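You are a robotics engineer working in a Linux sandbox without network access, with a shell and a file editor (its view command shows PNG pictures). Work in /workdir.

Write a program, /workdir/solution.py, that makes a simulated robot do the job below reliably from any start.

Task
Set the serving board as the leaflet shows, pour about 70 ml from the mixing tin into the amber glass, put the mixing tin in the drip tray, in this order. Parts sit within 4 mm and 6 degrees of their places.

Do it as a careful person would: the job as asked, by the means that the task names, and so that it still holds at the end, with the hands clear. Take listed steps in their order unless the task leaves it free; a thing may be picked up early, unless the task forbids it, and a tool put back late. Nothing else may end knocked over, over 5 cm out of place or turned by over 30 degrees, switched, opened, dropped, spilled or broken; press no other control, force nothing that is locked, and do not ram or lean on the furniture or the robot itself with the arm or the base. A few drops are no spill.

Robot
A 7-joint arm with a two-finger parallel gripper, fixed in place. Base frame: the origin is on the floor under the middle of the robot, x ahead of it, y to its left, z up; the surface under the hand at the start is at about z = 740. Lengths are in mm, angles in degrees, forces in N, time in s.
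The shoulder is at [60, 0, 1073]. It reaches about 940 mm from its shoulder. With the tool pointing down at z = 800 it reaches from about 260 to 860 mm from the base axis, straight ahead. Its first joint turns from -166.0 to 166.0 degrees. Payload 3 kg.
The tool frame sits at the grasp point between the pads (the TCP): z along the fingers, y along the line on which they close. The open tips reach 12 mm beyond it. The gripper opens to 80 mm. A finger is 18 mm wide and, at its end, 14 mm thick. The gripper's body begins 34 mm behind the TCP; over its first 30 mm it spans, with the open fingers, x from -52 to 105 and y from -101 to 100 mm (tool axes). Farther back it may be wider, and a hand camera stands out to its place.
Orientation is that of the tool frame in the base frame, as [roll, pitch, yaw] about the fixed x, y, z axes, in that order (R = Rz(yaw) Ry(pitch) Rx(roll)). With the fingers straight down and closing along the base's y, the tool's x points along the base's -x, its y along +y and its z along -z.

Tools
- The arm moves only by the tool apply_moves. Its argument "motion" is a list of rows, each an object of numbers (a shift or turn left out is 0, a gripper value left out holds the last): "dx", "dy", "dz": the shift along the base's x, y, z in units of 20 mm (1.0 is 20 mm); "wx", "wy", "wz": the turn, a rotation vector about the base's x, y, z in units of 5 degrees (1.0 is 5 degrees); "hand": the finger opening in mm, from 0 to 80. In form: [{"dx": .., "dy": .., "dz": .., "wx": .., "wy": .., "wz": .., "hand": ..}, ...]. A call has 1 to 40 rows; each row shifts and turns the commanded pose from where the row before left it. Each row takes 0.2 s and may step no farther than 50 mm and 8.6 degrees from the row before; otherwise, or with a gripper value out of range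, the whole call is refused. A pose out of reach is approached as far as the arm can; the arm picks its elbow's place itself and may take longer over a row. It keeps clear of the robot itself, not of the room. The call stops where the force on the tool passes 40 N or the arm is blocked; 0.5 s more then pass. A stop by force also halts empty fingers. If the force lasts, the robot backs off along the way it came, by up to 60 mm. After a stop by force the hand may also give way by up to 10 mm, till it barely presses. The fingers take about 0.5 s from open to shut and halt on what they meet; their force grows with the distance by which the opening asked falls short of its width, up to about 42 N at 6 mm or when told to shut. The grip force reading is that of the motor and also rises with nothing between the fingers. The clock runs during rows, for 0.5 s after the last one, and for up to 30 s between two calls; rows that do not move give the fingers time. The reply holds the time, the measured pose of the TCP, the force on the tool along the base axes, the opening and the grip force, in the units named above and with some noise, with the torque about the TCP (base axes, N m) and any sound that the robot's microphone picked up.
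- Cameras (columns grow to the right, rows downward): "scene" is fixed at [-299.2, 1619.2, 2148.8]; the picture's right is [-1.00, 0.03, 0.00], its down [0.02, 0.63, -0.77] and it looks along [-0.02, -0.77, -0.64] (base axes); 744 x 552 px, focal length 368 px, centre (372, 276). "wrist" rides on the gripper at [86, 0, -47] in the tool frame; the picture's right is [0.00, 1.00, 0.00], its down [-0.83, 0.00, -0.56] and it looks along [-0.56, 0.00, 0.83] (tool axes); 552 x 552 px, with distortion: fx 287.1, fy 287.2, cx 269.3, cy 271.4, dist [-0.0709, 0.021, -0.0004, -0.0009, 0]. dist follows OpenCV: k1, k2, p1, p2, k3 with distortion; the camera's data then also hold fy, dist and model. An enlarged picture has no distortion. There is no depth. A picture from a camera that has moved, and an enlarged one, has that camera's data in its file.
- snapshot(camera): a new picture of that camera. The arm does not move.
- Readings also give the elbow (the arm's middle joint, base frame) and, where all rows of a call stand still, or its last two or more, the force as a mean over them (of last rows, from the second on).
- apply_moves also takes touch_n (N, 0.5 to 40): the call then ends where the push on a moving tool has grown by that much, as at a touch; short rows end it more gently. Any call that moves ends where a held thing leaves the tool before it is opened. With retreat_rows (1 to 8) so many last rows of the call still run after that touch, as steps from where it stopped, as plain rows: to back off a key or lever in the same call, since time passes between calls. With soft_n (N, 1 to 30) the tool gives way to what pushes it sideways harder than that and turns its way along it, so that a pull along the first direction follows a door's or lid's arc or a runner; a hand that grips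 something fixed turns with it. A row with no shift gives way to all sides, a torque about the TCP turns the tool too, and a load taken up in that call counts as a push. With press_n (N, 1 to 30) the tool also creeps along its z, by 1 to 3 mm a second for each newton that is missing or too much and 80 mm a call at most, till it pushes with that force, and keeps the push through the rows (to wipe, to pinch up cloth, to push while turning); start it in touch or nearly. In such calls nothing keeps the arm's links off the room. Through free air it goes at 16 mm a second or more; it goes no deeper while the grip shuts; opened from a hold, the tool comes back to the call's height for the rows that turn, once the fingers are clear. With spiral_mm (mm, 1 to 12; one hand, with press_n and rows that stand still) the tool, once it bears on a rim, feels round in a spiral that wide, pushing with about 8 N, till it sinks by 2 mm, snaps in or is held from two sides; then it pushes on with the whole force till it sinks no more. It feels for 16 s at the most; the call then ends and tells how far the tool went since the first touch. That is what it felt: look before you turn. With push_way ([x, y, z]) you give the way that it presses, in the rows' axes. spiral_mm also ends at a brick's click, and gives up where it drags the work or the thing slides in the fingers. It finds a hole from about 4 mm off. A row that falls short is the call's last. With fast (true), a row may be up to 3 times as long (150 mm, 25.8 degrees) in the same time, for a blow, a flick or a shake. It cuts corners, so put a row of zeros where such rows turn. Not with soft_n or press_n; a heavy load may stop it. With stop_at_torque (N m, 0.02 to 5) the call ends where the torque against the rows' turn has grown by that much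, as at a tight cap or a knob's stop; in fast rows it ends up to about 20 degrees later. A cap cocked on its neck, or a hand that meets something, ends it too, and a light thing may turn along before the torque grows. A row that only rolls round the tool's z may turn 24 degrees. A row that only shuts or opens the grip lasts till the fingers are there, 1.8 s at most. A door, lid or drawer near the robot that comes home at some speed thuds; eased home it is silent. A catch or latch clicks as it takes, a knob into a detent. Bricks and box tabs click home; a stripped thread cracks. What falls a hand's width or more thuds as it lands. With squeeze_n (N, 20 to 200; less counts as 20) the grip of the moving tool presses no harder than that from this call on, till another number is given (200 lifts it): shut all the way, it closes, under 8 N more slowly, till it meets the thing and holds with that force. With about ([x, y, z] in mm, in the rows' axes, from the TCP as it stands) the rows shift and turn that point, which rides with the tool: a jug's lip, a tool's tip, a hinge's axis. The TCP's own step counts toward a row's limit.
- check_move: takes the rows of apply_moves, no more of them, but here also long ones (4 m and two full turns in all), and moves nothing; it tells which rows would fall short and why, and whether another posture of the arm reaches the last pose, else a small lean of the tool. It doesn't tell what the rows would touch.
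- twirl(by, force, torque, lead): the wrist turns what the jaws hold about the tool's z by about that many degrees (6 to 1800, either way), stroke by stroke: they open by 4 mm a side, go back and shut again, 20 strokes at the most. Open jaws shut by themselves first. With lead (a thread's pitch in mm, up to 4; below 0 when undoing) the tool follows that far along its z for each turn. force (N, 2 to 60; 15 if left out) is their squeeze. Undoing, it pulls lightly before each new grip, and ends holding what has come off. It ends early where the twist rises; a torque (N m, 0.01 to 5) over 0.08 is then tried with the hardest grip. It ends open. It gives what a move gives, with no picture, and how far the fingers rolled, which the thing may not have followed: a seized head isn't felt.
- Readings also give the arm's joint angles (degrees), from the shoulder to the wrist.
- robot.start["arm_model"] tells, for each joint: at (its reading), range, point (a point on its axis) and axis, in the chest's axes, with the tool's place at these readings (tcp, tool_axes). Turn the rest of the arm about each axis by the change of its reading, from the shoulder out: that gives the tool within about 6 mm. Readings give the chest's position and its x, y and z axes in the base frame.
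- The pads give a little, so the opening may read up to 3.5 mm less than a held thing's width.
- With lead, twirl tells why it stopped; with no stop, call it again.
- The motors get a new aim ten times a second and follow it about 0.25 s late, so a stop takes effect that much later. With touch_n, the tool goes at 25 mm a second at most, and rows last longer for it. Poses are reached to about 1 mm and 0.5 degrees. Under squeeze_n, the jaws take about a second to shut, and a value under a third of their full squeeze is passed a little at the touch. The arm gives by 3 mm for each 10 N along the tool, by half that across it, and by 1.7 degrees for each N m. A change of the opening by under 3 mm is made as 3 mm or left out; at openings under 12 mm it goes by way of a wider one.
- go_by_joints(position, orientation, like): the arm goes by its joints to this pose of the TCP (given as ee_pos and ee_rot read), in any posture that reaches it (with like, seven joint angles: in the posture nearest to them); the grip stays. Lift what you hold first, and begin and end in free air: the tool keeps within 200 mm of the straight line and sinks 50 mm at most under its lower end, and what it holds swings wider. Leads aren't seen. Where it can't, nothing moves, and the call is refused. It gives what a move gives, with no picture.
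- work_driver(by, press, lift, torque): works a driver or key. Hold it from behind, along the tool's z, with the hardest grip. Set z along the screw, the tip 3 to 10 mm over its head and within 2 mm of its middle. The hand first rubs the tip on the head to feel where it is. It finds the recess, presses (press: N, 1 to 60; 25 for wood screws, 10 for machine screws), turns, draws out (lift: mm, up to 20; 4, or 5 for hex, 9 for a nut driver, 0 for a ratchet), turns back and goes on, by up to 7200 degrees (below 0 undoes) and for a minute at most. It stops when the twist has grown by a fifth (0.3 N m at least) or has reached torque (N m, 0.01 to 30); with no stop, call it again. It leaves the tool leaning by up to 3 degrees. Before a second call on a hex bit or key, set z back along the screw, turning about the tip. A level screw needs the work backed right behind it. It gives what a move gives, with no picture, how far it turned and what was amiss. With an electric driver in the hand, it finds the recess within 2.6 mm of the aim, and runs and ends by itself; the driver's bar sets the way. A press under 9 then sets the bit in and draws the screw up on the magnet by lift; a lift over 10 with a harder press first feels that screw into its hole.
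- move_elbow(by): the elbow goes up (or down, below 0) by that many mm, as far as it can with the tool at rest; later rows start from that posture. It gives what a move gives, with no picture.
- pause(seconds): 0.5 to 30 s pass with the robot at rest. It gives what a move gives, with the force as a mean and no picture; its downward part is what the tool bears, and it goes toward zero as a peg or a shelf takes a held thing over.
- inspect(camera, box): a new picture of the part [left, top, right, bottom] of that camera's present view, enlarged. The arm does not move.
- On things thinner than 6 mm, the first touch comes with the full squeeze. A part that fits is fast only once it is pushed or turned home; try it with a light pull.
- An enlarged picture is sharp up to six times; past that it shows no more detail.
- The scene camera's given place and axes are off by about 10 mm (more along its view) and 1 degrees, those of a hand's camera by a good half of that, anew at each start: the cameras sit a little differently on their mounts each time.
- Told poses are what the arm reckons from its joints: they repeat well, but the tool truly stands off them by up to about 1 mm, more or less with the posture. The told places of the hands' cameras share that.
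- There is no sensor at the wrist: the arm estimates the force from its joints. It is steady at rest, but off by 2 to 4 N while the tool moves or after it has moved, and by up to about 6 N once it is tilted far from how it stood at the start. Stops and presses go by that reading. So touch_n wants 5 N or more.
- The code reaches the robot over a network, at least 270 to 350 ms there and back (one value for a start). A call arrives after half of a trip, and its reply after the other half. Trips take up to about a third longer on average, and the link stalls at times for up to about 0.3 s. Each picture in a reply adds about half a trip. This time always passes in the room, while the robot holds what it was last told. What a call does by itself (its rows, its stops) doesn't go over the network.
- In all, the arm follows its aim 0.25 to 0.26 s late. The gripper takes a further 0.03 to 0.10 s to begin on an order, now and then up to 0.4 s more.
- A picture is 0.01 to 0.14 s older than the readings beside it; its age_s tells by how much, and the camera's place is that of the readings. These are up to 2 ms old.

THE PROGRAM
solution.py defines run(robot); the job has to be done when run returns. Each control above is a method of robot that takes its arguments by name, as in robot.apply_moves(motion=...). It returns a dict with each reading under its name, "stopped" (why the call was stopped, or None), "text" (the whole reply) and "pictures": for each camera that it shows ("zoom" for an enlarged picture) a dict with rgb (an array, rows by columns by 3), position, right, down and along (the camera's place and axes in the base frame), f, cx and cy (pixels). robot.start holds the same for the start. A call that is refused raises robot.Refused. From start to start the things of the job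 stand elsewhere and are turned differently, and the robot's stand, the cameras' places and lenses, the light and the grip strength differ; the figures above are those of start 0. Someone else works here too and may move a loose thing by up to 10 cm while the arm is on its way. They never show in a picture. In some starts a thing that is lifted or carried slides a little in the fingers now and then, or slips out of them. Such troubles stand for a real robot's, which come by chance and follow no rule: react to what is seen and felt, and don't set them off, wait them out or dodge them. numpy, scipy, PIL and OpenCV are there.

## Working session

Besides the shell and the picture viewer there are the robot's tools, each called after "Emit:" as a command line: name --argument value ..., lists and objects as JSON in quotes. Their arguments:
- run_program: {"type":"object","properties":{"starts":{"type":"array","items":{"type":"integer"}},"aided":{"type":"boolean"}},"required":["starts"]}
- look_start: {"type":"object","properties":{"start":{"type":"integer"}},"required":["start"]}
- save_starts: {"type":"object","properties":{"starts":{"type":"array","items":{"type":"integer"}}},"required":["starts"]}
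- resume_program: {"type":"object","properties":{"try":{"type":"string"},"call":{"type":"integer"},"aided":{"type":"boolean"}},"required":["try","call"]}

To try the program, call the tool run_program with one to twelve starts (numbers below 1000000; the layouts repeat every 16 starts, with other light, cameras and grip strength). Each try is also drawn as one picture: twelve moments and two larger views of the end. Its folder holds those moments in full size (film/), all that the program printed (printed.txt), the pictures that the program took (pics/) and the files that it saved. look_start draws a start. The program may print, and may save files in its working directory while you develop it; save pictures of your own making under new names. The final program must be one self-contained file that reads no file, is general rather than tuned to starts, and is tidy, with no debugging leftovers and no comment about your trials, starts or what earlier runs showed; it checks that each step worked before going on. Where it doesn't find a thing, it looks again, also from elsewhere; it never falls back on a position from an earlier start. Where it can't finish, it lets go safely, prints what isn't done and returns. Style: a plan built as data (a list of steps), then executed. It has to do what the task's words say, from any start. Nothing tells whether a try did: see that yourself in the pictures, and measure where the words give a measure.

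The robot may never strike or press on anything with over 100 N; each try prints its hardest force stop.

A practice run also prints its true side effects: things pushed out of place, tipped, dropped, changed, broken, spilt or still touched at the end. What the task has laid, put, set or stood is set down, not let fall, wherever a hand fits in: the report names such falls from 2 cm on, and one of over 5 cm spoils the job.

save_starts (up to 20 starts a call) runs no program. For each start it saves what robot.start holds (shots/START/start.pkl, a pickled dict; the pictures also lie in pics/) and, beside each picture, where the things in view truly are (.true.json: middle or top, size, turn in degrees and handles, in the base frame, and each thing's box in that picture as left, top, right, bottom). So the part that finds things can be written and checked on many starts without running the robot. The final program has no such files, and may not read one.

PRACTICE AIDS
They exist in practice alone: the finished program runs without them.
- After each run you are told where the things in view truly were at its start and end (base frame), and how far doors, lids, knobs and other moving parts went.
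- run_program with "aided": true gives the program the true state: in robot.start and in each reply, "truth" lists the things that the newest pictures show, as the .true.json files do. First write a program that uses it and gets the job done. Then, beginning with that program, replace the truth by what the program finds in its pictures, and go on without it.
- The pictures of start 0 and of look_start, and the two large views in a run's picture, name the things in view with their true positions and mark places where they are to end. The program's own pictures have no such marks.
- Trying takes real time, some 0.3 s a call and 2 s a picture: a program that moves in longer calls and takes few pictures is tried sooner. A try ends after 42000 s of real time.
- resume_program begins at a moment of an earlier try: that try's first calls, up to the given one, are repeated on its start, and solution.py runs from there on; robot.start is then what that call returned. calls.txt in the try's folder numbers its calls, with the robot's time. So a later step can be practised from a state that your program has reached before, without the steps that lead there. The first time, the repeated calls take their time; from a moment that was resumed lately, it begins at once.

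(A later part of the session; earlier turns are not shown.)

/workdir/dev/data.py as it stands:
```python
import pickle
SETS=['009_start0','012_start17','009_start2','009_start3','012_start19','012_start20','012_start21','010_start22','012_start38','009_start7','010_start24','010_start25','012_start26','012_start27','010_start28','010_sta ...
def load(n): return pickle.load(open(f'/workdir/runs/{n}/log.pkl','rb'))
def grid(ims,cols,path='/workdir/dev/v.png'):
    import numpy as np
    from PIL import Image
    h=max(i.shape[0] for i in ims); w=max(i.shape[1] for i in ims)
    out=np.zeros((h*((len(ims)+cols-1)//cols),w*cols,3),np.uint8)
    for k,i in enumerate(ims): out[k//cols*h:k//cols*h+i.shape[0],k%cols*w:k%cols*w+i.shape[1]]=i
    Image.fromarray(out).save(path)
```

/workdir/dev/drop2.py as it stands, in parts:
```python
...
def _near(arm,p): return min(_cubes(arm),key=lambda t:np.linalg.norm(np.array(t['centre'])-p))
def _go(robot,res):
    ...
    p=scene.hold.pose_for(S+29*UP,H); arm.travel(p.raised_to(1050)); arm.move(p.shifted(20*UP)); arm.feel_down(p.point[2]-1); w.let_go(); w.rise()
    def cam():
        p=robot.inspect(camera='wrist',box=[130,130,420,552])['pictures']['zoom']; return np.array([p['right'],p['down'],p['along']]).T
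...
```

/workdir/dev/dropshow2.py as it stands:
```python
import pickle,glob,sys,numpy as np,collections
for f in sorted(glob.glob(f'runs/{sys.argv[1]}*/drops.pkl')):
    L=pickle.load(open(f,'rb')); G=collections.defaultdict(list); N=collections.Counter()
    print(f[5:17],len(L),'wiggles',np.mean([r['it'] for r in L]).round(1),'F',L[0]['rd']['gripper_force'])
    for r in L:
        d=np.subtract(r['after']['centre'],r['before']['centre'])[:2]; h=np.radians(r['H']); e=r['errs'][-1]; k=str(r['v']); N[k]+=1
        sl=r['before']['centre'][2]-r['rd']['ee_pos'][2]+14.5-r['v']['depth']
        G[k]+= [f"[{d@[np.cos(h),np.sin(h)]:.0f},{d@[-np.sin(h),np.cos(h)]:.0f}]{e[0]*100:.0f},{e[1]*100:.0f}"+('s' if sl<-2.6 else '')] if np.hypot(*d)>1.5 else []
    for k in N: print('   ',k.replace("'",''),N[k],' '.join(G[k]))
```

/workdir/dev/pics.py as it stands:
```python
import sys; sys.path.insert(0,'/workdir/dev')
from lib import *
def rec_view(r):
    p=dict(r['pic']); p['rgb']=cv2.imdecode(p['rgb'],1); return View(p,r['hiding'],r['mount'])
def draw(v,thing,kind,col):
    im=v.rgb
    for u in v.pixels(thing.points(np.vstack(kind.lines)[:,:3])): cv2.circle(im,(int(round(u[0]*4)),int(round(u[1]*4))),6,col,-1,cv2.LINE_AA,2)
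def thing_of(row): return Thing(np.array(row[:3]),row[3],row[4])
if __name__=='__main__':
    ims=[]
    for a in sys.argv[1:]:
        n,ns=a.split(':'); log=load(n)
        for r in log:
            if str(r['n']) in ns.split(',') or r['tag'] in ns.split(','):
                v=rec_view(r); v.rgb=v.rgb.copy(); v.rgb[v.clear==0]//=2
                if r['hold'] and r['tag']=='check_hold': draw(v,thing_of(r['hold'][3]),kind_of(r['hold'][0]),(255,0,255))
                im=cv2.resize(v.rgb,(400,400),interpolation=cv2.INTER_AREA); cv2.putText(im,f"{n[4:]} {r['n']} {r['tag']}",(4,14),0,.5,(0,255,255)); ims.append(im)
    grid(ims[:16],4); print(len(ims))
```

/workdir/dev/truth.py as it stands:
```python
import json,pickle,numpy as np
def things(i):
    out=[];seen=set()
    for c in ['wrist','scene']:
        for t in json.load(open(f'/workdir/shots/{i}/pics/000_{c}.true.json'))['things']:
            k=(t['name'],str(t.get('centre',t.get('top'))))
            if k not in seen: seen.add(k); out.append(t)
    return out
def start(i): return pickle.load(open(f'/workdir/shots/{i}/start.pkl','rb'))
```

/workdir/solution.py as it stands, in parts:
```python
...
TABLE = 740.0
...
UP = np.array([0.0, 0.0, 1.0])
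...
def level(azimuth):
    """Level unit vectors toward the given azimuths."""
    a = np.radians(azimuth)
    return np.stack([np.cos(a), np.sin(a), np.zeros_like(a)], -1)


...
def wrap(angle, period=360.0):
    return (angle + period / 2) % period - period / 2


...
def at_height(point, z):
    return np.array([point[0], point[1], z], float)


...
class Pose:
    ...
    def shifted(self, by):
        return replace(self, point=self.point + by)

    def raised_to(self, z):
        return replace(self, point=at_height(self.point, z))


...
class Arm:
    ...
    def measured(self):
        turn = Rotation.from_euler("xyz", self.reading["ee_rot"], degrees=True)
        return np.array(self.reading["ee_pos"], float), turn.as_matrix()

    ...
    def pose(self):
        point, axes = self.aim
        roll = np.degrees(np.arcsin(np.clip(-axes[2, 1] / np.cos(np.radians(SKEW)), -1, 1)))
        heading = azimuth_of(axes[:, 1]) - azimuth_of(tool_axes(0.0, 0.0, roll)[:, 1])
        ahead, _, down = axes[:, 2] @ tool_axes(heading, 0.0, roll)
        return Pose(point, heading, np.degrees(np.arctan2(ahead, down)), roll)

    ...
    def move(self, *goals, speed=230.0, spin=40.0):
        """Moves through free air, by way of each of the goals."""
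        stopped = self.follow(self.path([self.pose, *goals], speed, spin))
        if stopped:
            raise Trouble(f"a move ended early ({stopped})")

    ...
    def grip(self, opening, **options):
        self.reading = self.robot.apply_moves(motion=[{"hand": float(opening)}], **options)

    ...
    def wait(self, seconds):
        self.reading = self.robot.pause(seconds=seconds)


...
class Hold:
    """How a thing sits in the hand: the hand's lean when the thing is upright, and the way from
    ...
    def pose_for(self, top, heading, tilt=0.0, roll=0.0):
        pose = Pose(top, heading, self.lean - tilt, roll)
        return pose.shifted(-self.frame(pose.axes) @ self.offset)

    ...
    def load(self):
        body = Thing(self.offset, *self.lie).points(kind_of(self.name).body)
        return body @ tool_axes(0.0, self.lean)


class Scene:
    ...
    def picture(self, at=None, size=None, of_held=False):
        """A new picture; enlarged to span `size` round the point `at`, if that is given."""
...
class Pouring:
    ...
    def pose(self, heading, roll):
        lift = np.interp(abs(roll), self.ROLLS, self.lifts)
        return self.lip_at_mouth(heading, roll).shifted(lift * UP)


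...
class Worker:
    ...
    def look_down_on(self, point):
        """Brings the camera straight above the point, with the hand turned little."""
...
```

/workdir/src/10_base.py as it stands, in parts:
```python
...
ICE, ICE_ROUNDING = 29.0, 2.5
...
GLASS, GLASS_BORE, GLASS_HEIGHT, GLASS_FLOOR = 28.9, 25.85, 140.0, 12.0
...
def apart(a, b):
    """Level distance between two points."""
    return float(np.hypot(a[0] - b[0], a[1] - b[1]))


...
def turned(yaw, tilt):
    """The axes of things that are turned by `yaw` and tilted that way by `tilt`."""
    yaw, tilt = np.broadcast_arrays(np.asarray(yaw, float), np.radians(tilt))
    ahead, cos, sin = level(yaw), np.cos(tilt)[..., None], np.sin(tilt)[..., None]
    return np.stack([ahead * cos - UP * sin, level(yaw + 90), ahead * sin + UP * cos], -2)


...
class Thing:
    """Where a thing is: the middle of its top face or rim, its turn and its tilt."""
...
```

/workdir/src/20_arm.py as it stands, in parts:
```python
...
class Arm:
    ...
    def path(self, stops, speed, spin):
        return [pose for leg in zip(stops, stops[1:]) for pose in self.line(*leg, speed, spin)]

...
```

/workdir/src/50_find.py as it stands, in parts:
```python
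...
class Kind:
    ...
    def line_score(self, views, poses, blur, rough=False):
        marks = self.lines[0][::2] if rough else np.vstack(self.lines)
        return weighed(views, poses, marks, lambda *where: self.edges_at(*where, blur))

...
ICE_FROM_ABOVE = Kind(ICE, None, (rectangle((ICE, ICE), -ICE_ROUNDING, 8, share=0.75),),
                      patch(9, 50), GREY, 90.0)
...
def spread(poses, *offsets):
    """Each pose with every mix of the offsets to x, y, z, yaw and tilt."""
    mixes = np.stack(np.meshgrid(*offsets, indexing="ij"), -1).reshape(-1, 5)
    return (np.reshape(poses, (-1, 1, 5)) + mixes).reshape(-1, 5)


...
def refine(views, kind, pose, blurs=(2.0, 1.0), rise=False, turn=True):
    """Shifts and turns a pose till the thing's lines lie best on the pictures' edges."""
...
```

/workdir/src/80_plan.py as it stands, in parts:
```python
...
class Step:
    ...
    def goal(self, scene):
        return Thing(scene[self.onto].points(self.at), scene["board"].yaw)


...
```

```bash
cd /workdir; cat dev/drop1.py | sed -n 8,60p; tail -3 runs/024_start0/solution.py; cat dev/ed.py
```

```text
    _pk.dump(res,open('drops.pkl','wb')); print(len(res))
def _cubes(arm): return [t for t in arm.reading['truth'] if t['name']=='ice block']
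def _near(arm,p): return min(_cubes(arm),key=lambda t:np.linalg.norm(np.array(t['centre'])-p))
def _go(robot,res):
    w=Worker(robot); arm,scene=w.arm,w.scene; scene.survey()
    step=replace(PLAN[2],onto='board',at=(0,0,200.))
    def fetch():
        for _ in range(4):
            try: w.fetch(step); return
            except Trouble as e: print(e); w.recover(True)
    fetch(); name=scene.hold.name
    room=scene.room(name); free=room.distance_to(~scene.table|(room.heights>0))
    P=room.points(); reach=np.hypot(P[...,0]-60,P[...,1]); free[(reach<380)|(reach>650)]=0
    tall=room.distance_to(room.heights>800); k=np.minimum(free*1.6,tall).argmax(); S=P.reshape(-1,3)[k]; print(S,free.flat[k],tall.flat[k])
    H=arm.linkage.bearing(S)+170
    def put(z):
        p=scene.hold.pose_for(S+z*UP,H); arm.travel(p.raised_to(1050)); arm.move(p.shifted(20*UP)); arm.feel_down(p.point[2]-1); w.let_go(); w.rise()
    put(29.)
    def loop(variants,n,base):
        w.look_down_on(S); scene.picture(); arm.move(Pose(S+150*UP,H,0.))
        at=S+(14.5+29*base)*UP
        for i in range(n):
            for v in variants:
              try:
                c=_near(arm,at); top=np.array(c['centre'])*[1,1,0]+(TABLE+29*(1+(c['centre'][2]>775)))*UP
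                if c['tilt']>3 and abs(c['tilt']-90)>3 and c['tilt']<177: print('tilted',c); return
                hold=Hold('ice block',v.get('lean',0.),np.array([v.get('ahead',0.),0,v.get('depth',6.)]))
                p=hold.pose_for(top,H+wrap(c['yaw']-H,90)+v.get('slant',0))
                arm.grip(48); arm.move(p.shifted(28*UP),p,speed=200.)
                arm.grip(v.get('shut',0),squeeze_n=v.get('sq',200))
                goal=S+(29+119.5)*UP; Hd=H
                if base:
                    arm.move(p.shifted(40*UP)); b=_near(arm,S+14.5*UP); goal=at_height(b['centre'],goal[2]); Hd=H+wrap(b['yaw']-H,90)
                q=hold.pose_for(goal,Hd).raised_to(TABLE+128+pad_drop(hold.lean)+2.5)
                arm.move(*([] if base else [p.shifted(30*UP)]),q)
                op0=arm.opening
                if 'relax' in v: arm.grip(v['relax']+(arm.opening if v['relax']<5 else 0))
                if v.get('wait'): arm.wait(v['wait'])
                before=_near(arm,arm.point); rd={'op0':op0}|{k:arm.reading[k] for k in('opening','gripper_force','ee_pos','ee_rot')}
                mode=v.get('open',44)
                if mode=='step': arm.grip(v['relax']+3.1); arm.grip(44)
                elif mode=='slow': arm.reading=robot.apply_moves(motion=[{'hand':float(h)} for h in (23,26,29.3,33,40)])
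                else: arm.grip(mode)
                arm.wait(0.5)
                after=_near(arm,at_height(before['centre'],at[2])); at=np.array(after['centre'])
                res.append(dict(v=v,base=base,before=before,after=after,rd=rd,H=Hd,b0=b if base else None,b1=_near(arm,at_height(at,754.5))))
                if base and at[2]<775: print('fell off'); return
              except Trouble as e: print(str(e)[20:70]); arm.grip(48); arm.wait(1.); arm.move(arm.pose.raised_to(900.))
    loop(VARIANTS,N,0)
    c=_near(arm,S+14.5*UP); S=at_height(c['centre'],TABLE); H=H+wrap(c['yaw']-H,90); arm.grip(44); w.rise()
    del scene.things[name]; scene.ice_left-=1; scene.fresh=True
    fetch(); put(58.)
    loop(VARIANTS,N,1)
        except Trouble as e: arm.grip(48); arm.wait(1.); arm.aim=arm.measured(); arm.move(arm.pose.raised_to(900.))
N=100
VARIANTS=[dict(depth=6.),dict(depth=11.5),dict(depth=11.5,sq=20),dict(depth=6.,sq=20,slow=1)]
def sub(p,*pairs):
    p='/workdir/'+p; s=open(p).read()
    for a,b in pairs:
        assert s.count(a)==1,(p,a,s.count(a))
        s=s.replace(a,b)
    open(p,'w').write(s)
def between(p,a,b,new):
    p='/workdir/'+p; s=open(p).read(); i=s.index(a); j=s.index(b,i) if b else len(s)
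    open(p,'w').write(s[:i]+new+s[j:])
```

```bash
cd /workdir; python - <<'E'
s=open('dev/drop2.py').read()
i=s.index("    def cam():"); 
new='''    w.look_down_on(S); scene.picture(); arm.move(Pose(S+150*UP,H,0.))
    at=S+14.5*UP; rng=np.random.default_rng(1)
    for i in range(N):
        v=VARIANTS[i%len(VARIANTS)]
        try:
            c=_near(arm,at); top=at_height(c['centre'],TABLE+29)
            hold=Hold('ice block',0.,np.array([0,0,v.get('depth',6.)]))
            p=hold.pose_for(top,H+wrap(c['yaw']-H,90))
            arm.aim=arm.measured(); arm.move(p.shifted(28*UP),p,speed=200.)
            arm.grip(0,squeeze_n=v.get('sq',20)); op=arm.opening
            fall=v.get('fall',80.)+rng.uniform(-3,3)
            q=hold.pose_for(S+(29+fall)*UP,H)
            arm.move(p.shifted(30*UP),q)
            turn=v.get('lean',0)*level(H+90)+v.get('roll',0)*level(H)
            arm.reading=robot.apply_moves(motion=[dict(zip(("wx","wy","wz"),(turn/10).tolist()))]*2)
            before=_near(arm,arm.point); rd={k:arm.reading[k] for k in('opening','gripper_force','ee_pos','ee_rot')}
            if v.get('slow'): arm.reading=robot.apply_moves(motion=[{'hand':float(h)} for h in (23,26,29.3,33,40,48)])
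            else: arm.grip(48)
            arm.reading=robot.apply_moves(motion=[dict(zip(("wx","wy","wz"),(-turn/10).tolist()))]*2)
            after=_near(arm,at_height(before['centre'],at[2])); at=np.array(after['centre'])
            res.append(dict(v=v,base=0,before=before,after=after,rd=rd,H=H,op=op))
        except Trouble as e: arm.grip(48); arm.wait(1.); arm.aim=arm.measured(); arm.move(arm.pose.raised_to(900.))
N=96
VARIANTS=[dict(lean=1.5),dict(lean=4),dict(lean=8),dict(lean=14),dict(roll=1.5),dict(roll=4),dict(roll=8),dict(roll=14)]
'''
open('dev/drop3.py','w').write(s[:i]+new)
open('dev/dropshow3.py','w').write('''
import pickle,glob,sys,numpy as np,collections
G=collections.defaultdict(list)
for f in sorted(glob.glob(f'runs/{sys.argv[1]}*/drops.pkl')):
    for r in pickle.load(open(f,'rb')):
        d=np.subtract(r['after']['centre'],r['before']['centre'])[:2]; h=np.radians(r['H']); k=str(r['v'])
        G[k].append((d@[np.cos(h),np.sin(h)],d@[-np.sin(h),np.cos(h)],(r['after']['yaw']-r['H']+45)%90-45))
for k in G: print(k.replace("'",''),' '.join('%.0f,%.0f/%.0f'%g for g in G[k]).replace('-0','0'))
''')
E
cat src/*.py dev/drop3.py > solution.py; python -m py_compile solution.py
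```

```text
(no output)
```

Emit:
run_program --starts '[0,7]' --aided true

```text
start 0: the program ran to its end; ended at 176 s after 85 calls; force stops 0; side effects: none; picture: runs/026_start0/film.png
truly, at the start (base frame, mm): serving board middle [634.0, 179.0, 752.0], turned -86.0 degrees; amber glass middle [755.0, 392.0, 810.0], turned -177.0 degrees; soda glass middle [752.0, 201.0, 810.0], turned -73.0 degrees; ice block middle [478.0, 461.0, 758.0], turned -104.0 degrees; ice block middle [463.0, 403.0, 758.0], turned -104.0 degrees; ice block middle [536.0, 447.0, 758.0], turned -104.0 degrees; ice block middle [522.0, 389.0, 758.0], turned -104.0 degrees; ice block middle [594.0, 433.0, 758.0], turned -104.0 degrees; ice block middle [580.0, 374.0, 758.0], turned -104.0 degrees; cone strainer middle [482.0, -71.0, 758.0], turned 7.0 degrees; garnish lime middle [449.0, 139.0, 752.0], turned 168.0 degrees; mixing tin middle [564.0, -85.0, 803.0], turned 4.0 degrees; serve drips top [797.0, 37.0, 744.0], turned 173.0 degrees
truly, at the end (base frame, mm): 
ter['centre'])
  File "solution.py", line 1697, in _near
    def _near(arm,p): return min(_cubes(arm),key=lambda t:np.linalg.norm(np.array(t['centre'])-p))
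                             ~~~^^^^^^^^^^^^^^^^^^^^^^^^^^^^^^^^^^^^^^^^^^^^^^^^^^^^^^^^^^^^^^^^^^
ValueError: min() iterable argument is empty

6

start 7: the program ran to its end; ended at 185 s after 91 calls; force stops 7, the hardest at 122 N; side effects: serve board is still touched; picture: runs/026_start7/film.png
truly, at the start (base frame, mm): serving board middle [307.0, 477.0, 752.0], turned -45.0 degrees; amber glass middle [358.0, 640.0, 810.0], turned 65.0 degrees; soda glass middle [209.0, 409.0, 810.0], turned -72.0 degrees; ice block middle [71.0, 580.0, 758.0], turned -45.0 degrees; ice block middle [113.0, 537.0, 758.0], turned -45.0 degrees; ice block middle [113.0, 622.0, 758.0], turned -45.0 degrees; ice block middle [156.0, 580.0, 758.0], turned -45.0 degrees; ice block middle [156.0, 665.0, 758.0], turned -45.0 degrees; ice block middle [198.0, 622.0, 758.0], turned -45.0 degrees; cone strainer middle [604.0, 387.0, 762.0], turned -120.0 degrees; garnish lime middle [402.0, 527.0, 752.0], turned -49.0 degrees; mixing tin middle [495.0, 304.0, 803.0], turned -42.0 degrees; serve drips top [595.0, 419.0, 744.0], turned 140.0 degrees
truly, at the end (base frame, mm): serving board middle [307.0, 477.0, 752.0], turned -45.0 degrees; amber glass middle [358.0, 640.0, 810.0], turned 65.0 degrees; soda glass middle [209.0, 409.0, 810.0], turned -72.0 degrees; ice block middle [71.0, 580.0, 758.0], turned -45.0 degrees; ice block middle [113.0, 537.0, 758.0], turned -45.0 degrees; ice block middle [113.0, 622.0, 758.0], turned -45.0 degrees; ice block middle [156.0, 580.0, 758.0], turned -45.0 degrees; ice block middle [343.0, 338.0, 754.0], turned 0.0 degrees; ice block middle [198.0, 622.0, 758.0], turned -45.0 degrees; cone strainer middle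 [604.0, 387.0, 762.0], turned -120.0 degrees; garnish lime middle [402.0, 527.0, 752.0], turned -49.0 degrees; mixing tin middle [495.0, 304.0, 803.0], turned -42.0 degrees; serve drips top [595.0, 419.0, 744.0], turned 140.0 degrees; strainer rest middle [382.0, 240.0, 760.0], turned -45.0 degrees; whiskey stones box middle [488.0, 127.0, 753.0], turned -45.0 degrees; drip tray middle [595.0, 419.0, 746.0], turned 140.0 degrees
^^^^^^^^^^^^^^^^
  File "solution.py", line 265, in move
    raise Trouble(f"a move ended early ({stopped})")
<run_path>.Trouble: a move ended early (stopped in row 3: the force on the tool passed its limit at 122 N (the readings are from after the stop); the commanded pose is now the measured one)

3
```

```bash
cd /workdir; python dev/dropshow3.py 026; python - <<'E'
import pickle
for s in (0,7):
    for r in pickle.load(open(f'runs/026_start{s}/drops.pkl','rb')): print(s,r['v'],r['before']['centre'],r['before']['tilt'],r['after']['centre'],r['after']['tilt'],r['op'],r['rd']['ee_pos'],r['rd']['ee_rot'])
E
tail -32 runs/026_start7/calls.txt | cut -c1-170
```

```text
{lean: 1.5} -3,0/0 -9,1/0
{lean: 4} -30,5/26 -18,-2/2
{lean: 8} -7,1/-1 -59,-8/-40
{lean: 14} -30,-1/1
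{roll: 1.5} 6,20/-3
{roll: 4} -1,28/-2
0 {'lean': 1.5} [488.0, 246.0, 834.0] 1 [491.0, 247.0, 754.0] 0 28.6 [488.1, 245.6, 842.3] [-180.0, 1.4, -160.0]
0 {'lean': 4} [488.0, 247.0, 837.0] 4 [518.0, 253.0, 754.0] 90 28.6 [487.4, 246.4, 845.5] [-180.0, 3.7, -160.1]
0 {'lean': 8} [489.0, 246.0, 833.0] 98 [496.0, 248.0, 754.0] 90 28.6 [487.4, 245.2, 841.0] [-179.9, 8.2, -160.1]
0 {'lean': 14} [490.0, 246.0, 837.0] 104 [518.0, 257.0, 754.0] 0 28.6 [488.3, 245.8, 845.3] [-180.0, 13.8, -160.1]
0 {'roll': 1.5} [487.0, 246.0, 833.0] 1 [488.0, 225.0, 754.0] 0 28.6 [487.2, 245.9, 842.0] [-178.8, -0.1, -160.2]
0 {'roll': 4} [488.0, 245.0, 834.0] 4 [498.0, 219.0, 754.0] 90 28.6 [487.4, 245.8, 842.1] [-176.2, 0.1, -160.1]
7 {'lean': 1.5} [302.0, 294.0, 834.0] 2 [309.0, 299.0, 754.0] 0 28.5 [301.4, 293.6, 843.4] [-179.9, 1.7, -139.6]
7 {'lean': 4} [302.0, 293.0, 837.0] 4 [314.0, 306.0, 754.0] 0 28.5 [302.2, 293.5, 845.8] [179.9, 3.9, -139.4]
7 {'lean': 8} [303.0, 294.0, 832.0] 8 [343.0, 338.0, 754.0] 90 28.5 [301.6, 293.9, 841.0] [-179.6, 7.9, -139.7]
60 133.2 s apply_moves
61 134.4 s apply_moves
62 135.6 s apply_moves
63 136.8 s apply_moves
64 139.7 s apply_moves
65 140.7 s apply_moves
66 142.5 s pause
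67 144.3 s apply_moves
68 146.6 s apply_moves
69 147.6 s apply_moves
70 149.4 s pause
71 151.2 s apply_moves
72 153.5 s apply_moves
73 154.5 s apply_moves
74 156.3 s pause
75 158.1 s apply_moves
76 160.3 s apply_moves
77 161.3 s apply_moves
78 163.1 s pause
79 164.9 s apply_moves
80 167.2 s apply_moves
81 168.2 s apply_moves
82 170.0 s pause
83 171.8 s apply_moves
84 174.1 s apply_moves
85 175.1 s apply_moves
86 176.9 s pause
87 178.7 s apply_moves
88 180.9 s apply_moves
89 181.9 s apply_moves
90 183.7 s pause
91 184.9 s apply_moves
```

View /workdir/runs/026_start7/film.png

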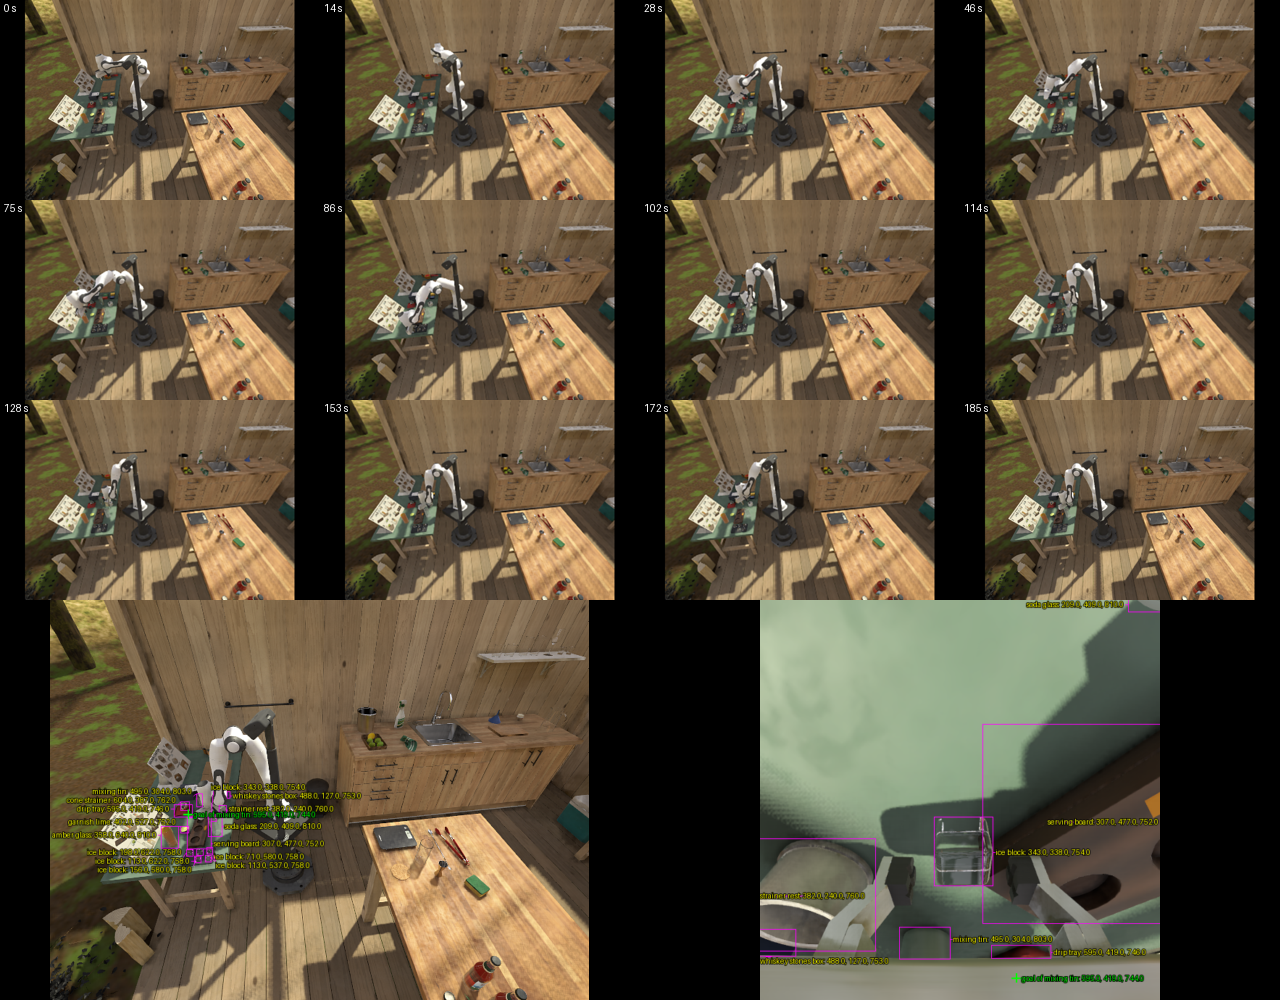

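```bash
cd /workdir; cut -c1-130 runs/021*/printed.txt | head -50; echo; cut -c1-130 runs/022*/printed.txt | head -60; grep -h " ice \[" runs/017*/printed.txt | awk 'NR%3==0' | cut -c1-170
```

```text
start          +0,+3/+10  -0,+5/-0  +0,-6/-1 | g 0 [1, 0, -51]
tilt 3         +1,+3/+10  -0,+4/-0  +0,-6/-1 | g 3 [1, 1, -51]
tilt 5         +0,+4/+10  -0,+5/-0  +1,-6/-1 | g 5 [0, 0, -51]
tilt 6         +0,+4/+10  -0,+5/-0  +1,-5/-1 | g 6 [0, 0, -51]
tilt 7         -0,+3/+10  -4,+4/+1  -4,-5/-0 | g 7 [0, 1, -50]
tilt 8         -0,+4/+10  -5,+4/+1  -5,-5/-0 | g 8 [0, 0, -51]
tilt 10        +0,+4/+11  -5,+4/+1  -4,-5/-0 | g 10 [1, 0, -50]
tilt 14        -0,+4/+11  -5,+4/+1  -8,+1/+1 | g 14 [0, 0, -50]
tilt 20        -6,+0/+11  -8,+0/-0  -9,-0/+2 | g 20 [1, 0, -50]
tilt 0         -6,-0/+10  -8,-0/-1  -9,-1/+1 | g 1 [0, 1, -50]
stop 20        -6,-0/+10  -8,-0/-0  -8,-0/+1 | g 0 [0, 1, -50]
stop 28        -7,+0/+10  -8,+0/-0  -9,+0/+1 | g 0 [1, 0, -50]
Traceback (most recent call last):
  File "solution.py", line 1693, in run
    try: _go(robot)
         ~~~^^^^^^^
  File "solution.py", line 1718, in _go
    rows([-X*v*s for s in (.2,.4,.6,.8,1,1)]); state(f'stop {v}'); arm.move(P,speed=60.)
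                                                                   ~~~~~~~~^^^^^^^^^^^^^
  File "solution.py", line 265, in move
    raise Trouble(f"a move ended early ({stopped})")
<run_path>.Trouble: a move ended early (the arm fell short)


start          -0,+5/-0  +1,-6/-1 | g 0 [0, 0, -50]
shake y 20     -1,-3/-0  -0,-9/-3 | g 0 [0, 0, -50]
shake y 30     -1,-6/+1  -0,-4/+2 | g 0 [1, 0, -50]
shake y 40     -2,+5/+1  -3,+4/-4 | g 0 [0, 0, -50]
shake y 50     -1,+3/+4  -1,+4/+2 | g 0 [0, 0, -50]
shake x 30     -1,+1/+3  -1,+1/+3 | g 0 [1, 0, -51]
shake x 40     -6,-2/+9  -7,-3/+23 | g 0 [1, 1, -51]
shake x 50     -6,+2/+1  -6,-0/+26 | g 0 [1, 0, -50]
tilt -22       +7,+0/+3  +6,+1/+25 | g 22 [1, 0, -50]
tilt 0         +8,+0/+3  +6,+0/+24 | g 0 [1, 0, -50]
stop 20        +8,+0/+3  +6,+0/+24 | g 0 [1, 0, -50]
stop 28        +9,-0/+3  +7,-0/+24 | g 0 [1, 0, -50]
stop 36        +4,+1/+3  +2,+1/+24 | g 0 [0, 0, -50]
stop 44        -3,+1/+3  -6,+2/+24 | g 0 [1, 0, -51]
tilt 22        -8,-1/+2  -7,-2/+22 | g 22 [1, 0, -50]
tilt 0         -8,+0/+2  -7,-1/+21 | g 0 [1, 0, -50]
shake x 50     -6,+2/+4  -6,+0/+16 | g 0 [1, 0, -50]
shake x 80     -6,+2/+2  -6,+1/+7 | g 0 [1, 0, -51]
shake y 80     -1,+7/+1  -2,+6/-6 | g 0 [0, 0, -51]
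shake x 120    -3,+2/-26  +3,-1/-5 | g 0 [1, -1, -50]
   [376|186] ice [([-0.1, -1.0, 14.0], -1, 0), ([-1.0, 0.1, -44.0], -2, 0), ([-1.0, 0.1, -15.0], -1, 0)]
   [510|271] ice [([-3.1, -1.8, -15.0], -2, 0), ([-0.1, -2.0, 14.0], 0, 0), ([-1.0, 0.1, -44.0], -1, 0)]
   [287|160] ice [([0.0, 0.0, -44.0], 0, 0), ([0.0, 0.0, -15.0], 0, 0), ([1.4, -0.0, 14.0], -1, 0)]
   [473|263] ice [([2.0, -5.0, -15.0], 0, 0), ([2.1, 0.7, -44.0], 1, 0), ([-0.6, 6.4, 14.0], 1, 3)]
   [303|165] ice [([2.2, 0.6, -15.0], 1, 0), ([0.0, 0.0, -44.0], 0, 0), ([-0.6, 2.2, 14.0], -1, 0)]
   [535|274] ice [([2.8, -0.1, -44.0], 10, 0), ([5.0, 0.5, -15.0], 0, 0), ([-5.7, -1.1, 14.0], -1, 0)]
   [274|152] ice [([0.8, 2.1, 14.0], 0, 0), ([0.8, 2.1, -15.0], 0, 0), ([0.8, 0.7, -44.0], 0, 0)]
   [399|235] ice [([0.7, -0.8, -44.0], 0, 0), ([2.8, -0.2, -15.0], 0, 0), ([1.4, -0.1, 14.0], 0, 0)]
   [297|163] ice [([1.3, -4.3, -15.0], 1, 0), ([-1.4, 1.4, -44.0], 0, 0), ([1.4, 1.4, 14.0], 0, 0)]
   [438|245] ice [([0.8, 4.9, -15.0], 17, 0), ([0.0, 1.4, -44.0], 0, 0), ([2.8, -0.1, 14.0], 0, 0)]
   [293|164] ice [([1.4, 1.4, -15.0], 3, 0), ([-0.0, 1.4, 14.0], 0, 0), ([2.8, 1.4, -44.0], -2, 0)]
   [414|245] ice [([-3.5, -0.7, -44.0], 10, 0), ([2.8, 1.4, -15.0], -2, 0), ([2.8, 1.4, 14.0], -1, 0)]
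```

```bash
cd /workdir; python dev/dropshow2.py 024; python - <<'E'
import pickle,glob,numpy as np
for f in sorted(glob.glob('runs/024*/drops.pkl')):
    L=pickle.load(open(f,'rb'))
    print(f, 'roll0',np.round(np.mean([r['roll0'] for r in L]),2),np.round(np.std([r['roll0'] for r in L]),2), [(round((r['after']['yaw']-r['H']+45)%90-45)) for r in L if np.hypot(*np.subtract(r['after']['centre'],r['before']['centre'])[:2])>1.5])
E
```

```text
024_start0/d 100 wiggles 13.5 F 41.4
    {depth: 6.0} 25 [-0,-15]-2,1 [2,2]-0,-4 [-0,-18]-7,0 [2,2]1,-5
    {depth: 11.5} 25 [0,3]-5,-0 [-1,-10]1,-4 [4,-1]-4,1
    {depth: 11.5, sq: 20} 25 [-10,1]-7,-0 [1,2]900,900 [0,-12]1,5 [2,2]-4,0 [-0,2]-1,-5
    {depth: 6.0, sq: 20, slow: 1} 25 [1,2]-5,2
024_start16/ 100 wiggles 11.4 F 39.3
    {depth: 6.0} 25 [-1,-2]900,900 [-2,2]3,2 [-3,-1]900,900
    {depth: 11.5} 25 [-13,-13]3,-4 [1,-16]-3,-2 [-0,2]-3,4 [-0,-16]-6,1 [-0,2]6,1 [-2,-0]-7,1 [-0,2]1,4
    {depth: 11.5, sq: 20} 25 [-0,2]1,1
    {depth: 6.0, sq: 20, slow: 1} 25 [-0,-9]900,900 [2,0]-7,-0
024_start23/ 95 wiggles 8.3 F 38.1
    {depth: 6.0} 25 [9,-14]3,3 [2,1]900,900 [1,-2]-5,2
    {depth: 11.5} 22 [0,-11]-3,2 [2,-1]-5,-1 [2,1]-5,-1 [1,-2]-1,-2 [1,2]-4,-2 [-7,-19]5,-2 [-3,16]-2,-2
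    {depth: 11.5, sq: 20} 23 [-0,3]3,-5 [0,-11]-1,-5 [1,2]-1,-5 [12,0]-4,3 [0,-12]-2,-3 [-0,3]-2,-1
    {depth: 6.0, sq: 20, slow: 1} 25 [0,-11]-2,0 [-9,-9]0,-6
024_start7/d 100 wiggles 8.9 F 22.1
    {depth: 6.0} 25 [2,-1]1,6 [1,-2]4,1 [9,0]-2,1 [5,-22]1,5 [3,-5]1,3 [1,2]1,-0
    {depth: 11.5} 25 [1,-2]-1,-4 [9,-9]3,-5 [2,1]2,2 [1,-2]-2,4
    {depth: 11.5, sq: 20} 25 [-0,11]1,-6 [0,-4]-2,-3 [12,-13]0,-3 [2,-1]0,-1
    {depth: 6.0, sq: 20, slow: 1} 25 [-1,-2]2,-1 [8,-9]-1,-2 [4,-0]-1,5
runs/024_start0/drops.pkl roll0 -0.14 0.12 [0, 0, -1, 0, 0, 0, 0, 0, 0, 0, 0, 0, -1]
runs/024_start16/drops.pkl roll0 -0.09 0.11 [0, 0, 0, 1, 1, 0, 0, 0, 0, 0, 0, 1, 1]
runs/024_start23/drops.pkl roll0 -0.08 0.13 [0, 0, -1, 0, 0, 0, 0, 0, -4, 0, 0, -1, -1, -5, -4, -1, 0, 0]
runs/024_start7/drops.pkl roll0 -0.02 0.15 [1, 0, 1, 0, 1, 1, 0, 0, 0, -2, 0, 0, -1, 1, -3, 0, 3]
```

```bash
cd /workdir; cat dev/lib.py dev/replay.py; cat > dev/ice_eval.py <<'E'
import sys,glob,pickle; sys.path.insert(0,'dev')
from lib import *
for f in sorted(glob.glob('runs/017*/log.pkl')):
    L=pickle.load(open(f,'rb'))
    e=[x for x in L if x['tag']=='glass side']
    if not e: continue
    T=e[-1]['truth']; b=e[-1]['things']['board']; g=[t for t in T if t['name']=='amber glass'][0]
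    print(f,[(np.round((np.array(t['centre'])-g['centre'])@turned(b[3],0.).T,1).tolist(),round(wrap(t['yaw']-b[3],90)),t['tilt']) for t in T if t['name']=='ice block' and apart(t['centre'],g['centre'])<25])
E
python dev/ice_eval.py
```

```text
import glob,sys,pickle,time
for f in sorted(glob.glob('/workdir/src/*.py')): exec(compile(open(f).read(),f,'exec'))
import truth
from PIL import Image
np.set_printoptions(precision=1,suppress=True,linewidth=220)
from data import *
import os
def view_of(r,mount):
    R=Rotation.from_euler('xyz',r['ee_rot'],degrees=True).as_matrix(); p=np.array(r['ee_pos'])
    return View(list(r['pictures'].values())[-1] if r['tag']!='start' else r['pictures']['wrist'],[p+b@R.T for b in hand_bodies(r['opening'])],mount)
def mount_of(n,log):
    f=f'/workdir/runs/{n}/mount.npy'
    if not os.path.exists(f): np.save(f,fit_mount([view_of(r,np.zeros(6)) for r in log if r['tag']=='survey']))
    return np.load(f)
NAMES={'serving board':'board','garnish lime':'lime','cone strainer':'strainer','ice block':'ice'}
def truth_of(log,upto=None):
    T={};ice=[]
    for r in log[:upto]:
        I=[t for t in r['truth'] if t['name']=='ice block']
        if len(I)>=len(ice): ice=I
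        for t in r['truth']:
            if 'centre' in t: T[NAMES.get(t['name'],t['name'])]=t
            elif 'top' in t and 'drip tray' not in T: T['drip tray']=dict(centre=[*t['top'][:2],746.],size=[110,110,12],yaw=t['yaw'],tilt=0,foot_top_z=[740,752])
    return T,ice
def top_of(t): return at_height(t['centre'],t['foot_top_z'][1])
import sys; sys.path.insert(0,'/workdir/dev')
from pics import *
import pickle
class FakeRobot:
    Refused=RuntimeError
    def __init__(s,n):
        k=int(n.split('start')[1])%16; s.start=pickle.load(open(f'/workdir/shots/{k}/start.pkl','rb'))
def scene_at(n,call):
    log=[r for r in load(n) if r['n']<=call]; w=Worker(FakeRobot(n)); s=w.scene; r=log[-1]
    s.things={k:thing_of(v) for k,v in r['things'].items()}; s.mount=r['mount']
    last=max(i for i,x in enumerate(log) if x['tag']=='survey'); first=last
    while first and log[first-1]['tag']=='survey': first-=1
    views=[]
    for x in log[first:last+1]:
        if 'dist' in x['pic']: x=dict(x,mount=s.mount); views.append(rec_view(x))
    now=s.things; nxt=[x for x in load(n) if x['n']>log[last]['n'] and 'board' in x['things']]
    s.things={k:thing_of(v) for k,v in nxt[0]['things'].items()} if nxt else now
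    s.map_clutter(views); s.things=now
    w.arm.reading=r['reading']; w.arm.aim=w.arm.measured()
    if r['hold']: s.hold=Hold(*r['hold'][:3])
    return w
def show_room(s,*without,file='/workdir/dev/v.png'):
    h=s.room(*without).heights; im=cv2.applyColorMap(np.clip((h-735)*1.5,0,255).astype(np.uint8),cv2.COLORMAP_JET); im[h==0]=40; im[(h==0)&s.table]=90
    cv2.imwrite(file,cv2.resize(im[::-1],None,fx=1.3,fy=1.3,interpolation=cv2.INTER_NEAREST))
runs/017_start0/log.pkl [([0.0, 0.0, 14.0], -1, 0), ([-1.0, 0.1, -44.0], -2, 0), ([-1.0, 0.1, -15.0], -1, 0)]
runs/017_start1/log.pkl [([0.0, 0.0, -44.0], 0, 0), ([0.0, 0.0, -15.0], 0, 0), ([1.4, -0.0, 14.0], -1, 0)]
runs/017_start21/log.pkl [([2.2, 0.6, -15.0], 1, 0), ([0.0, 0.0, -44.0], 0, 0), ([-0.6, 2.2, 14.0], -1, 0)]
runs/017_start27/log.pkl [([1.6, 2.7, 14.0], 0, 0), ([0.8, 2.1, -15.0], 0, 0), ([0.8, 0.7, -44.0], 0, 0)]
runs/017_start3/log.pkl [([1.3, -4.3, -15.0], 1, 0), ([-1.4, 1.4, -44.0], 0, 0), ([1.4, 1.4, 14.0], 0, 0)]
runs/017_start7/log.pkl [([2.8, 0.0, -15.0], 2, 0), ([2.1, 2.1, 14.0], -4, 0), ([5.7, 0.0, -44.0], -2, 0)]
```

```bash
cd /workdir; cat dev/pics.py; cat > dev/ice_eval.py <<'E'
import sys,glob,pickle; sys.path.insert(0,'dev')
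from pics import *
ims=[]
for n in ('017_start0','017_start1','017_start21','017_start27','017_start3','017_start7'):
    L=[x for x in load(n) if x['tag']=='see_ice']
    for i,x in enumerate(L):
        v=rec_view(x); name=('amber glass','soda glass')[i//3]; c=i%3+1
        g=thing_of(x['things'][name]); b=thing_of(x['things']['board'])
        T=x['truth']; tg=[t for t in T if t['name']==name][0]; tc=max([t for t in T if t['name']=='ice block' and apart(t['centre'],tg['centre'])<25],key=lambda t:t['centre'][2])
        aside=np.arange(-9,9.1,.5); goal=Thing(g.top+(GLASS_FLOOR+c*ICE-GLASS_HEIGHT)*UP,b.yaw)
        P=spread(goal.row,aside,aside,0,np.arange(-45,45,3.),0); S=ICE_FROM_ABOVE.line_score([v],P,0.4)
        f=refine([v],ICE_FROM_ABOVE,P[S.argmax()],(0.4,))
        far=(np.hypot(*(P[:,:2]-f.top[:2]).T)>2.5)|(abs(wrap(P[:,3]-f.yaw,90))>7)
        d=f.top-g.top; td=np.subtract(tc['centre'],tg['centre'])
        print(n[9:],name[0],c,'score %.2f rival %.2f'%(S.max(),S[far].max()),'d',d[:2],'err',(d-td)[:2],'yaw %.1f true %.1f'%(wrap(f.yaw-b.yaw,90),wrap(tc['yaw']-b.yaw,90)))
        ims.append(cv2.resize(v.rgb,(210,210),interpolation=cv2.INTER_AREA))
Image.fromarray(np.vstack([np.hstack(ims[i:i+6]) for i in range(0,len(ims)-5,6)])).save('dev/v.png')
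E
python dev/ice_eval.py
```

```text
import sys; sys.path.insert(0,'/workdir/dev')
from lib import *
def rec_view(r):
    p=dict(r['pic']); p['rgb']=cv2.imdecode(p['rgb'],1); return View(p,r['hiding'],r['mount'])
def draw(v,thing,kind,col):
    im=v.rgb
    for u in v.pixels(thing.points(np.vstack(kind.lines)[:,:3])): cv2.circle(im,(int(round(u[0]*4)),int(round(u[1]*4))),6,col,-1,cv2.LINE_AA,2)
def thing_of(row): return Thing(np.array(row[:3]),row[3],row[4])
if __name__=='__main__':
    ims=[]
    for a in sys.argv[1:]:
        n,ns=a.split(':'); log=load(n)
        for r in log:
            if str(r['n']) in ns.split(',') or r['tag'] in ns.split(','):
                v=rec_view(r); v.rgb=v.rgb.copy(); v.rgb[v.clear==0]//=2
                if r['hold'] and r['tag']=='check_hold': draw(v,thing_of(r['hold'][3]),kind_of(r['hold'][0]),(255,0,255))
                im=cv2.resize(v.rgb,(400,400),interpolation=cv2.INTER_AREA); cv2.putText(im,f"{n[4:]} {r['n']} {r['tag']}",(4,14),0,.5,(0,255,255)); ims.append(im)
    grid(ims[:16],4); print(len(ims))
0 a 1 score 0.85 rival 0.60 d [-0.5  1. ] err [-0.5  0. ] yaw -2.7 true -1.6
0 a 2 score 0.93 rival 0.63 d [-0.9  0.8] err [-0.9 -0.2] yaw 0.9 true -0.6
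0 a 3 score 0.87 rival 0.69 d [-1.1 -0.1] err [-0.1 -0.1] yaw 0.6 true -0.7
0 s 1 score 0.83 rival 0.59 d [0.8 0.5] err [0.8 0.5] yaw 0.0 true -0.7
0 s 2 score 0.82 rival 0.71 d [-2.1  3.4] err [-0.1  0.4] yaw -2.7 true -1.7
0 s 3 score 0.84 rival 0.71 d [-1.3 -0.1] err [ 0.7 -0.1] yaw 0.6 true 0.3
1 a 1 score 0.78 rival 0.59 d [-0.7  0.8] err [0.3 0.8] yaw -1.6 true 0.1
1 a 2 score 0.79 rival 0.60 d [-0.6  0.2] err [0.4 0.2] yaw -1.3 true 0.1
1 a 3 score 0.83 rival 0.67 d [ 0.9 -0.6] err [-0.1  0.4] yaw 0.0 true -0.9
1 s 1 score 0.74 rival 0.56 d [ 1.3 -0.9] err [-0.7  0.1] yaw -0.3 true 0.1
1 s 2 score 0.69 rival 0.65 d [-3.3 -5.2] err [-0.3  0.8] yaw -0.6 true 0.0
1 s 3 score 0.82 rival 0.68 d [4.1 5.7] err [0.1 0.7] yaw 0.3 true 1.0
21 a 1 score 0.71 rival 0.59 d [ 0.2 -0.7] err [ 0.2 -0.7] yaw -1.3 true -0.7
21 a 2 score 0.86 rival 0.70 d [ 2.1 -1. ] err [0.1 0. ] yaw -0.6 true 1.3
21 a 3 score 0.84 rival 0.68 d [1.2 1.9] err [ 0.2 -0.1] yaw -0.9 true -0.7
21 s 1 score 0.87 rival 0.61 d [-1.8  0.4] err [0.2 0.4] yaw 10.1 true 10.3
21 s 2 score 0.92 rival 0.63 d [ 1.5 -0.6] err [0.5 0.4] yaw -0.6 true -0.7
21 s 3 score 0.72 rival 0.64 d [-5.   3.2] err [0.  0.2] yaw -0.6 true -0.7
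27 a 1 score 0.84 rival 0.62 d [0.4 0.4] err [-0.6  0.4] yaw 0.0 true 0.4
27 a 2 score 0.93 rival 0.66 d [0.  0.6] err [-1.   0.6] yaw 1.3 true 0.4
27 a 3 score 0.87 rival 0.69 d [1.2 1. ] err [-0.8  0. ] yaw 1.9 true 0.4
27 s 1 score 0.92 rival 0.63 d [ 0.5 -0.3] err [ 0.5 -0.3] yaw 0.3 true 0.4
27 s 2 score 0.91 rival 0.71 d [ 2.5 -1.4] err [0.5 0.6] yaw 0.6 true 0.4
27 s 3 score 0.89 rival 0.73 d [ 0.9 -0.8] err [-0.1  0.2] yaw 0.9 true 0.4
3 a 1 score 0.81 rival 0.61 d [0.7 1.7] err [ 0.7 -0.3] yaw -1.6 true -0.2
3 a 2 score 0.86 rival 0.77 d [-2.1 -3.7] err [-0.1  0.3] yaw 3.6 true 0.8
3 a 3 score 0.81 rival 0.78 d [-0.2 -2.3] err [-2.2 -2.3] yaw 0.3 true -0.2
3 s 1 score 0.89 rival 0.62 d [2.2 0.5] err [1.2 0.5] yaw 0.9 true -0.2
3 s 2 score 0.93 rival 0.68 d [3.7 2.9] err [ 0.7 -0.1] yaw 17.1 true 16.8
3 s 3 score 0.85 rival 0.73 d [ 2.2 -1.8] err [0.2 0.2] yaw 0.0 true -0.2
7 a 1 score 0.84 rival 0.63 d [ 3.5 -2.6] err [ 0.5 -1.6] yaw -1.3 true -1.6
7 a 2 score 0.92 rival 0.64 d [ 2.2 -0.5] err [ 0.2 -0.5] yaw 3.3 true 3.4
7 a 3 score 0.90 rival 0.69 d [0.1 1.2] err [-0.9  0.2] yaw 0.0 true 0.4
7 s 1 score 0.88 rival 0.66 d [-4.   1.9] err [ 0.  -0.1] yaw 10.7 true 10.4
7 s 2 score 0.91 rival 0.68 d [ 1.1 -0.6] err [0.1 0.4] yaw -1.7 true -1.6
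7 s 3 score 0.78 rival 0.67 d [ 2.9 -0.5] err [-0.1  0.5] yaw -0.9 true -0.6
```

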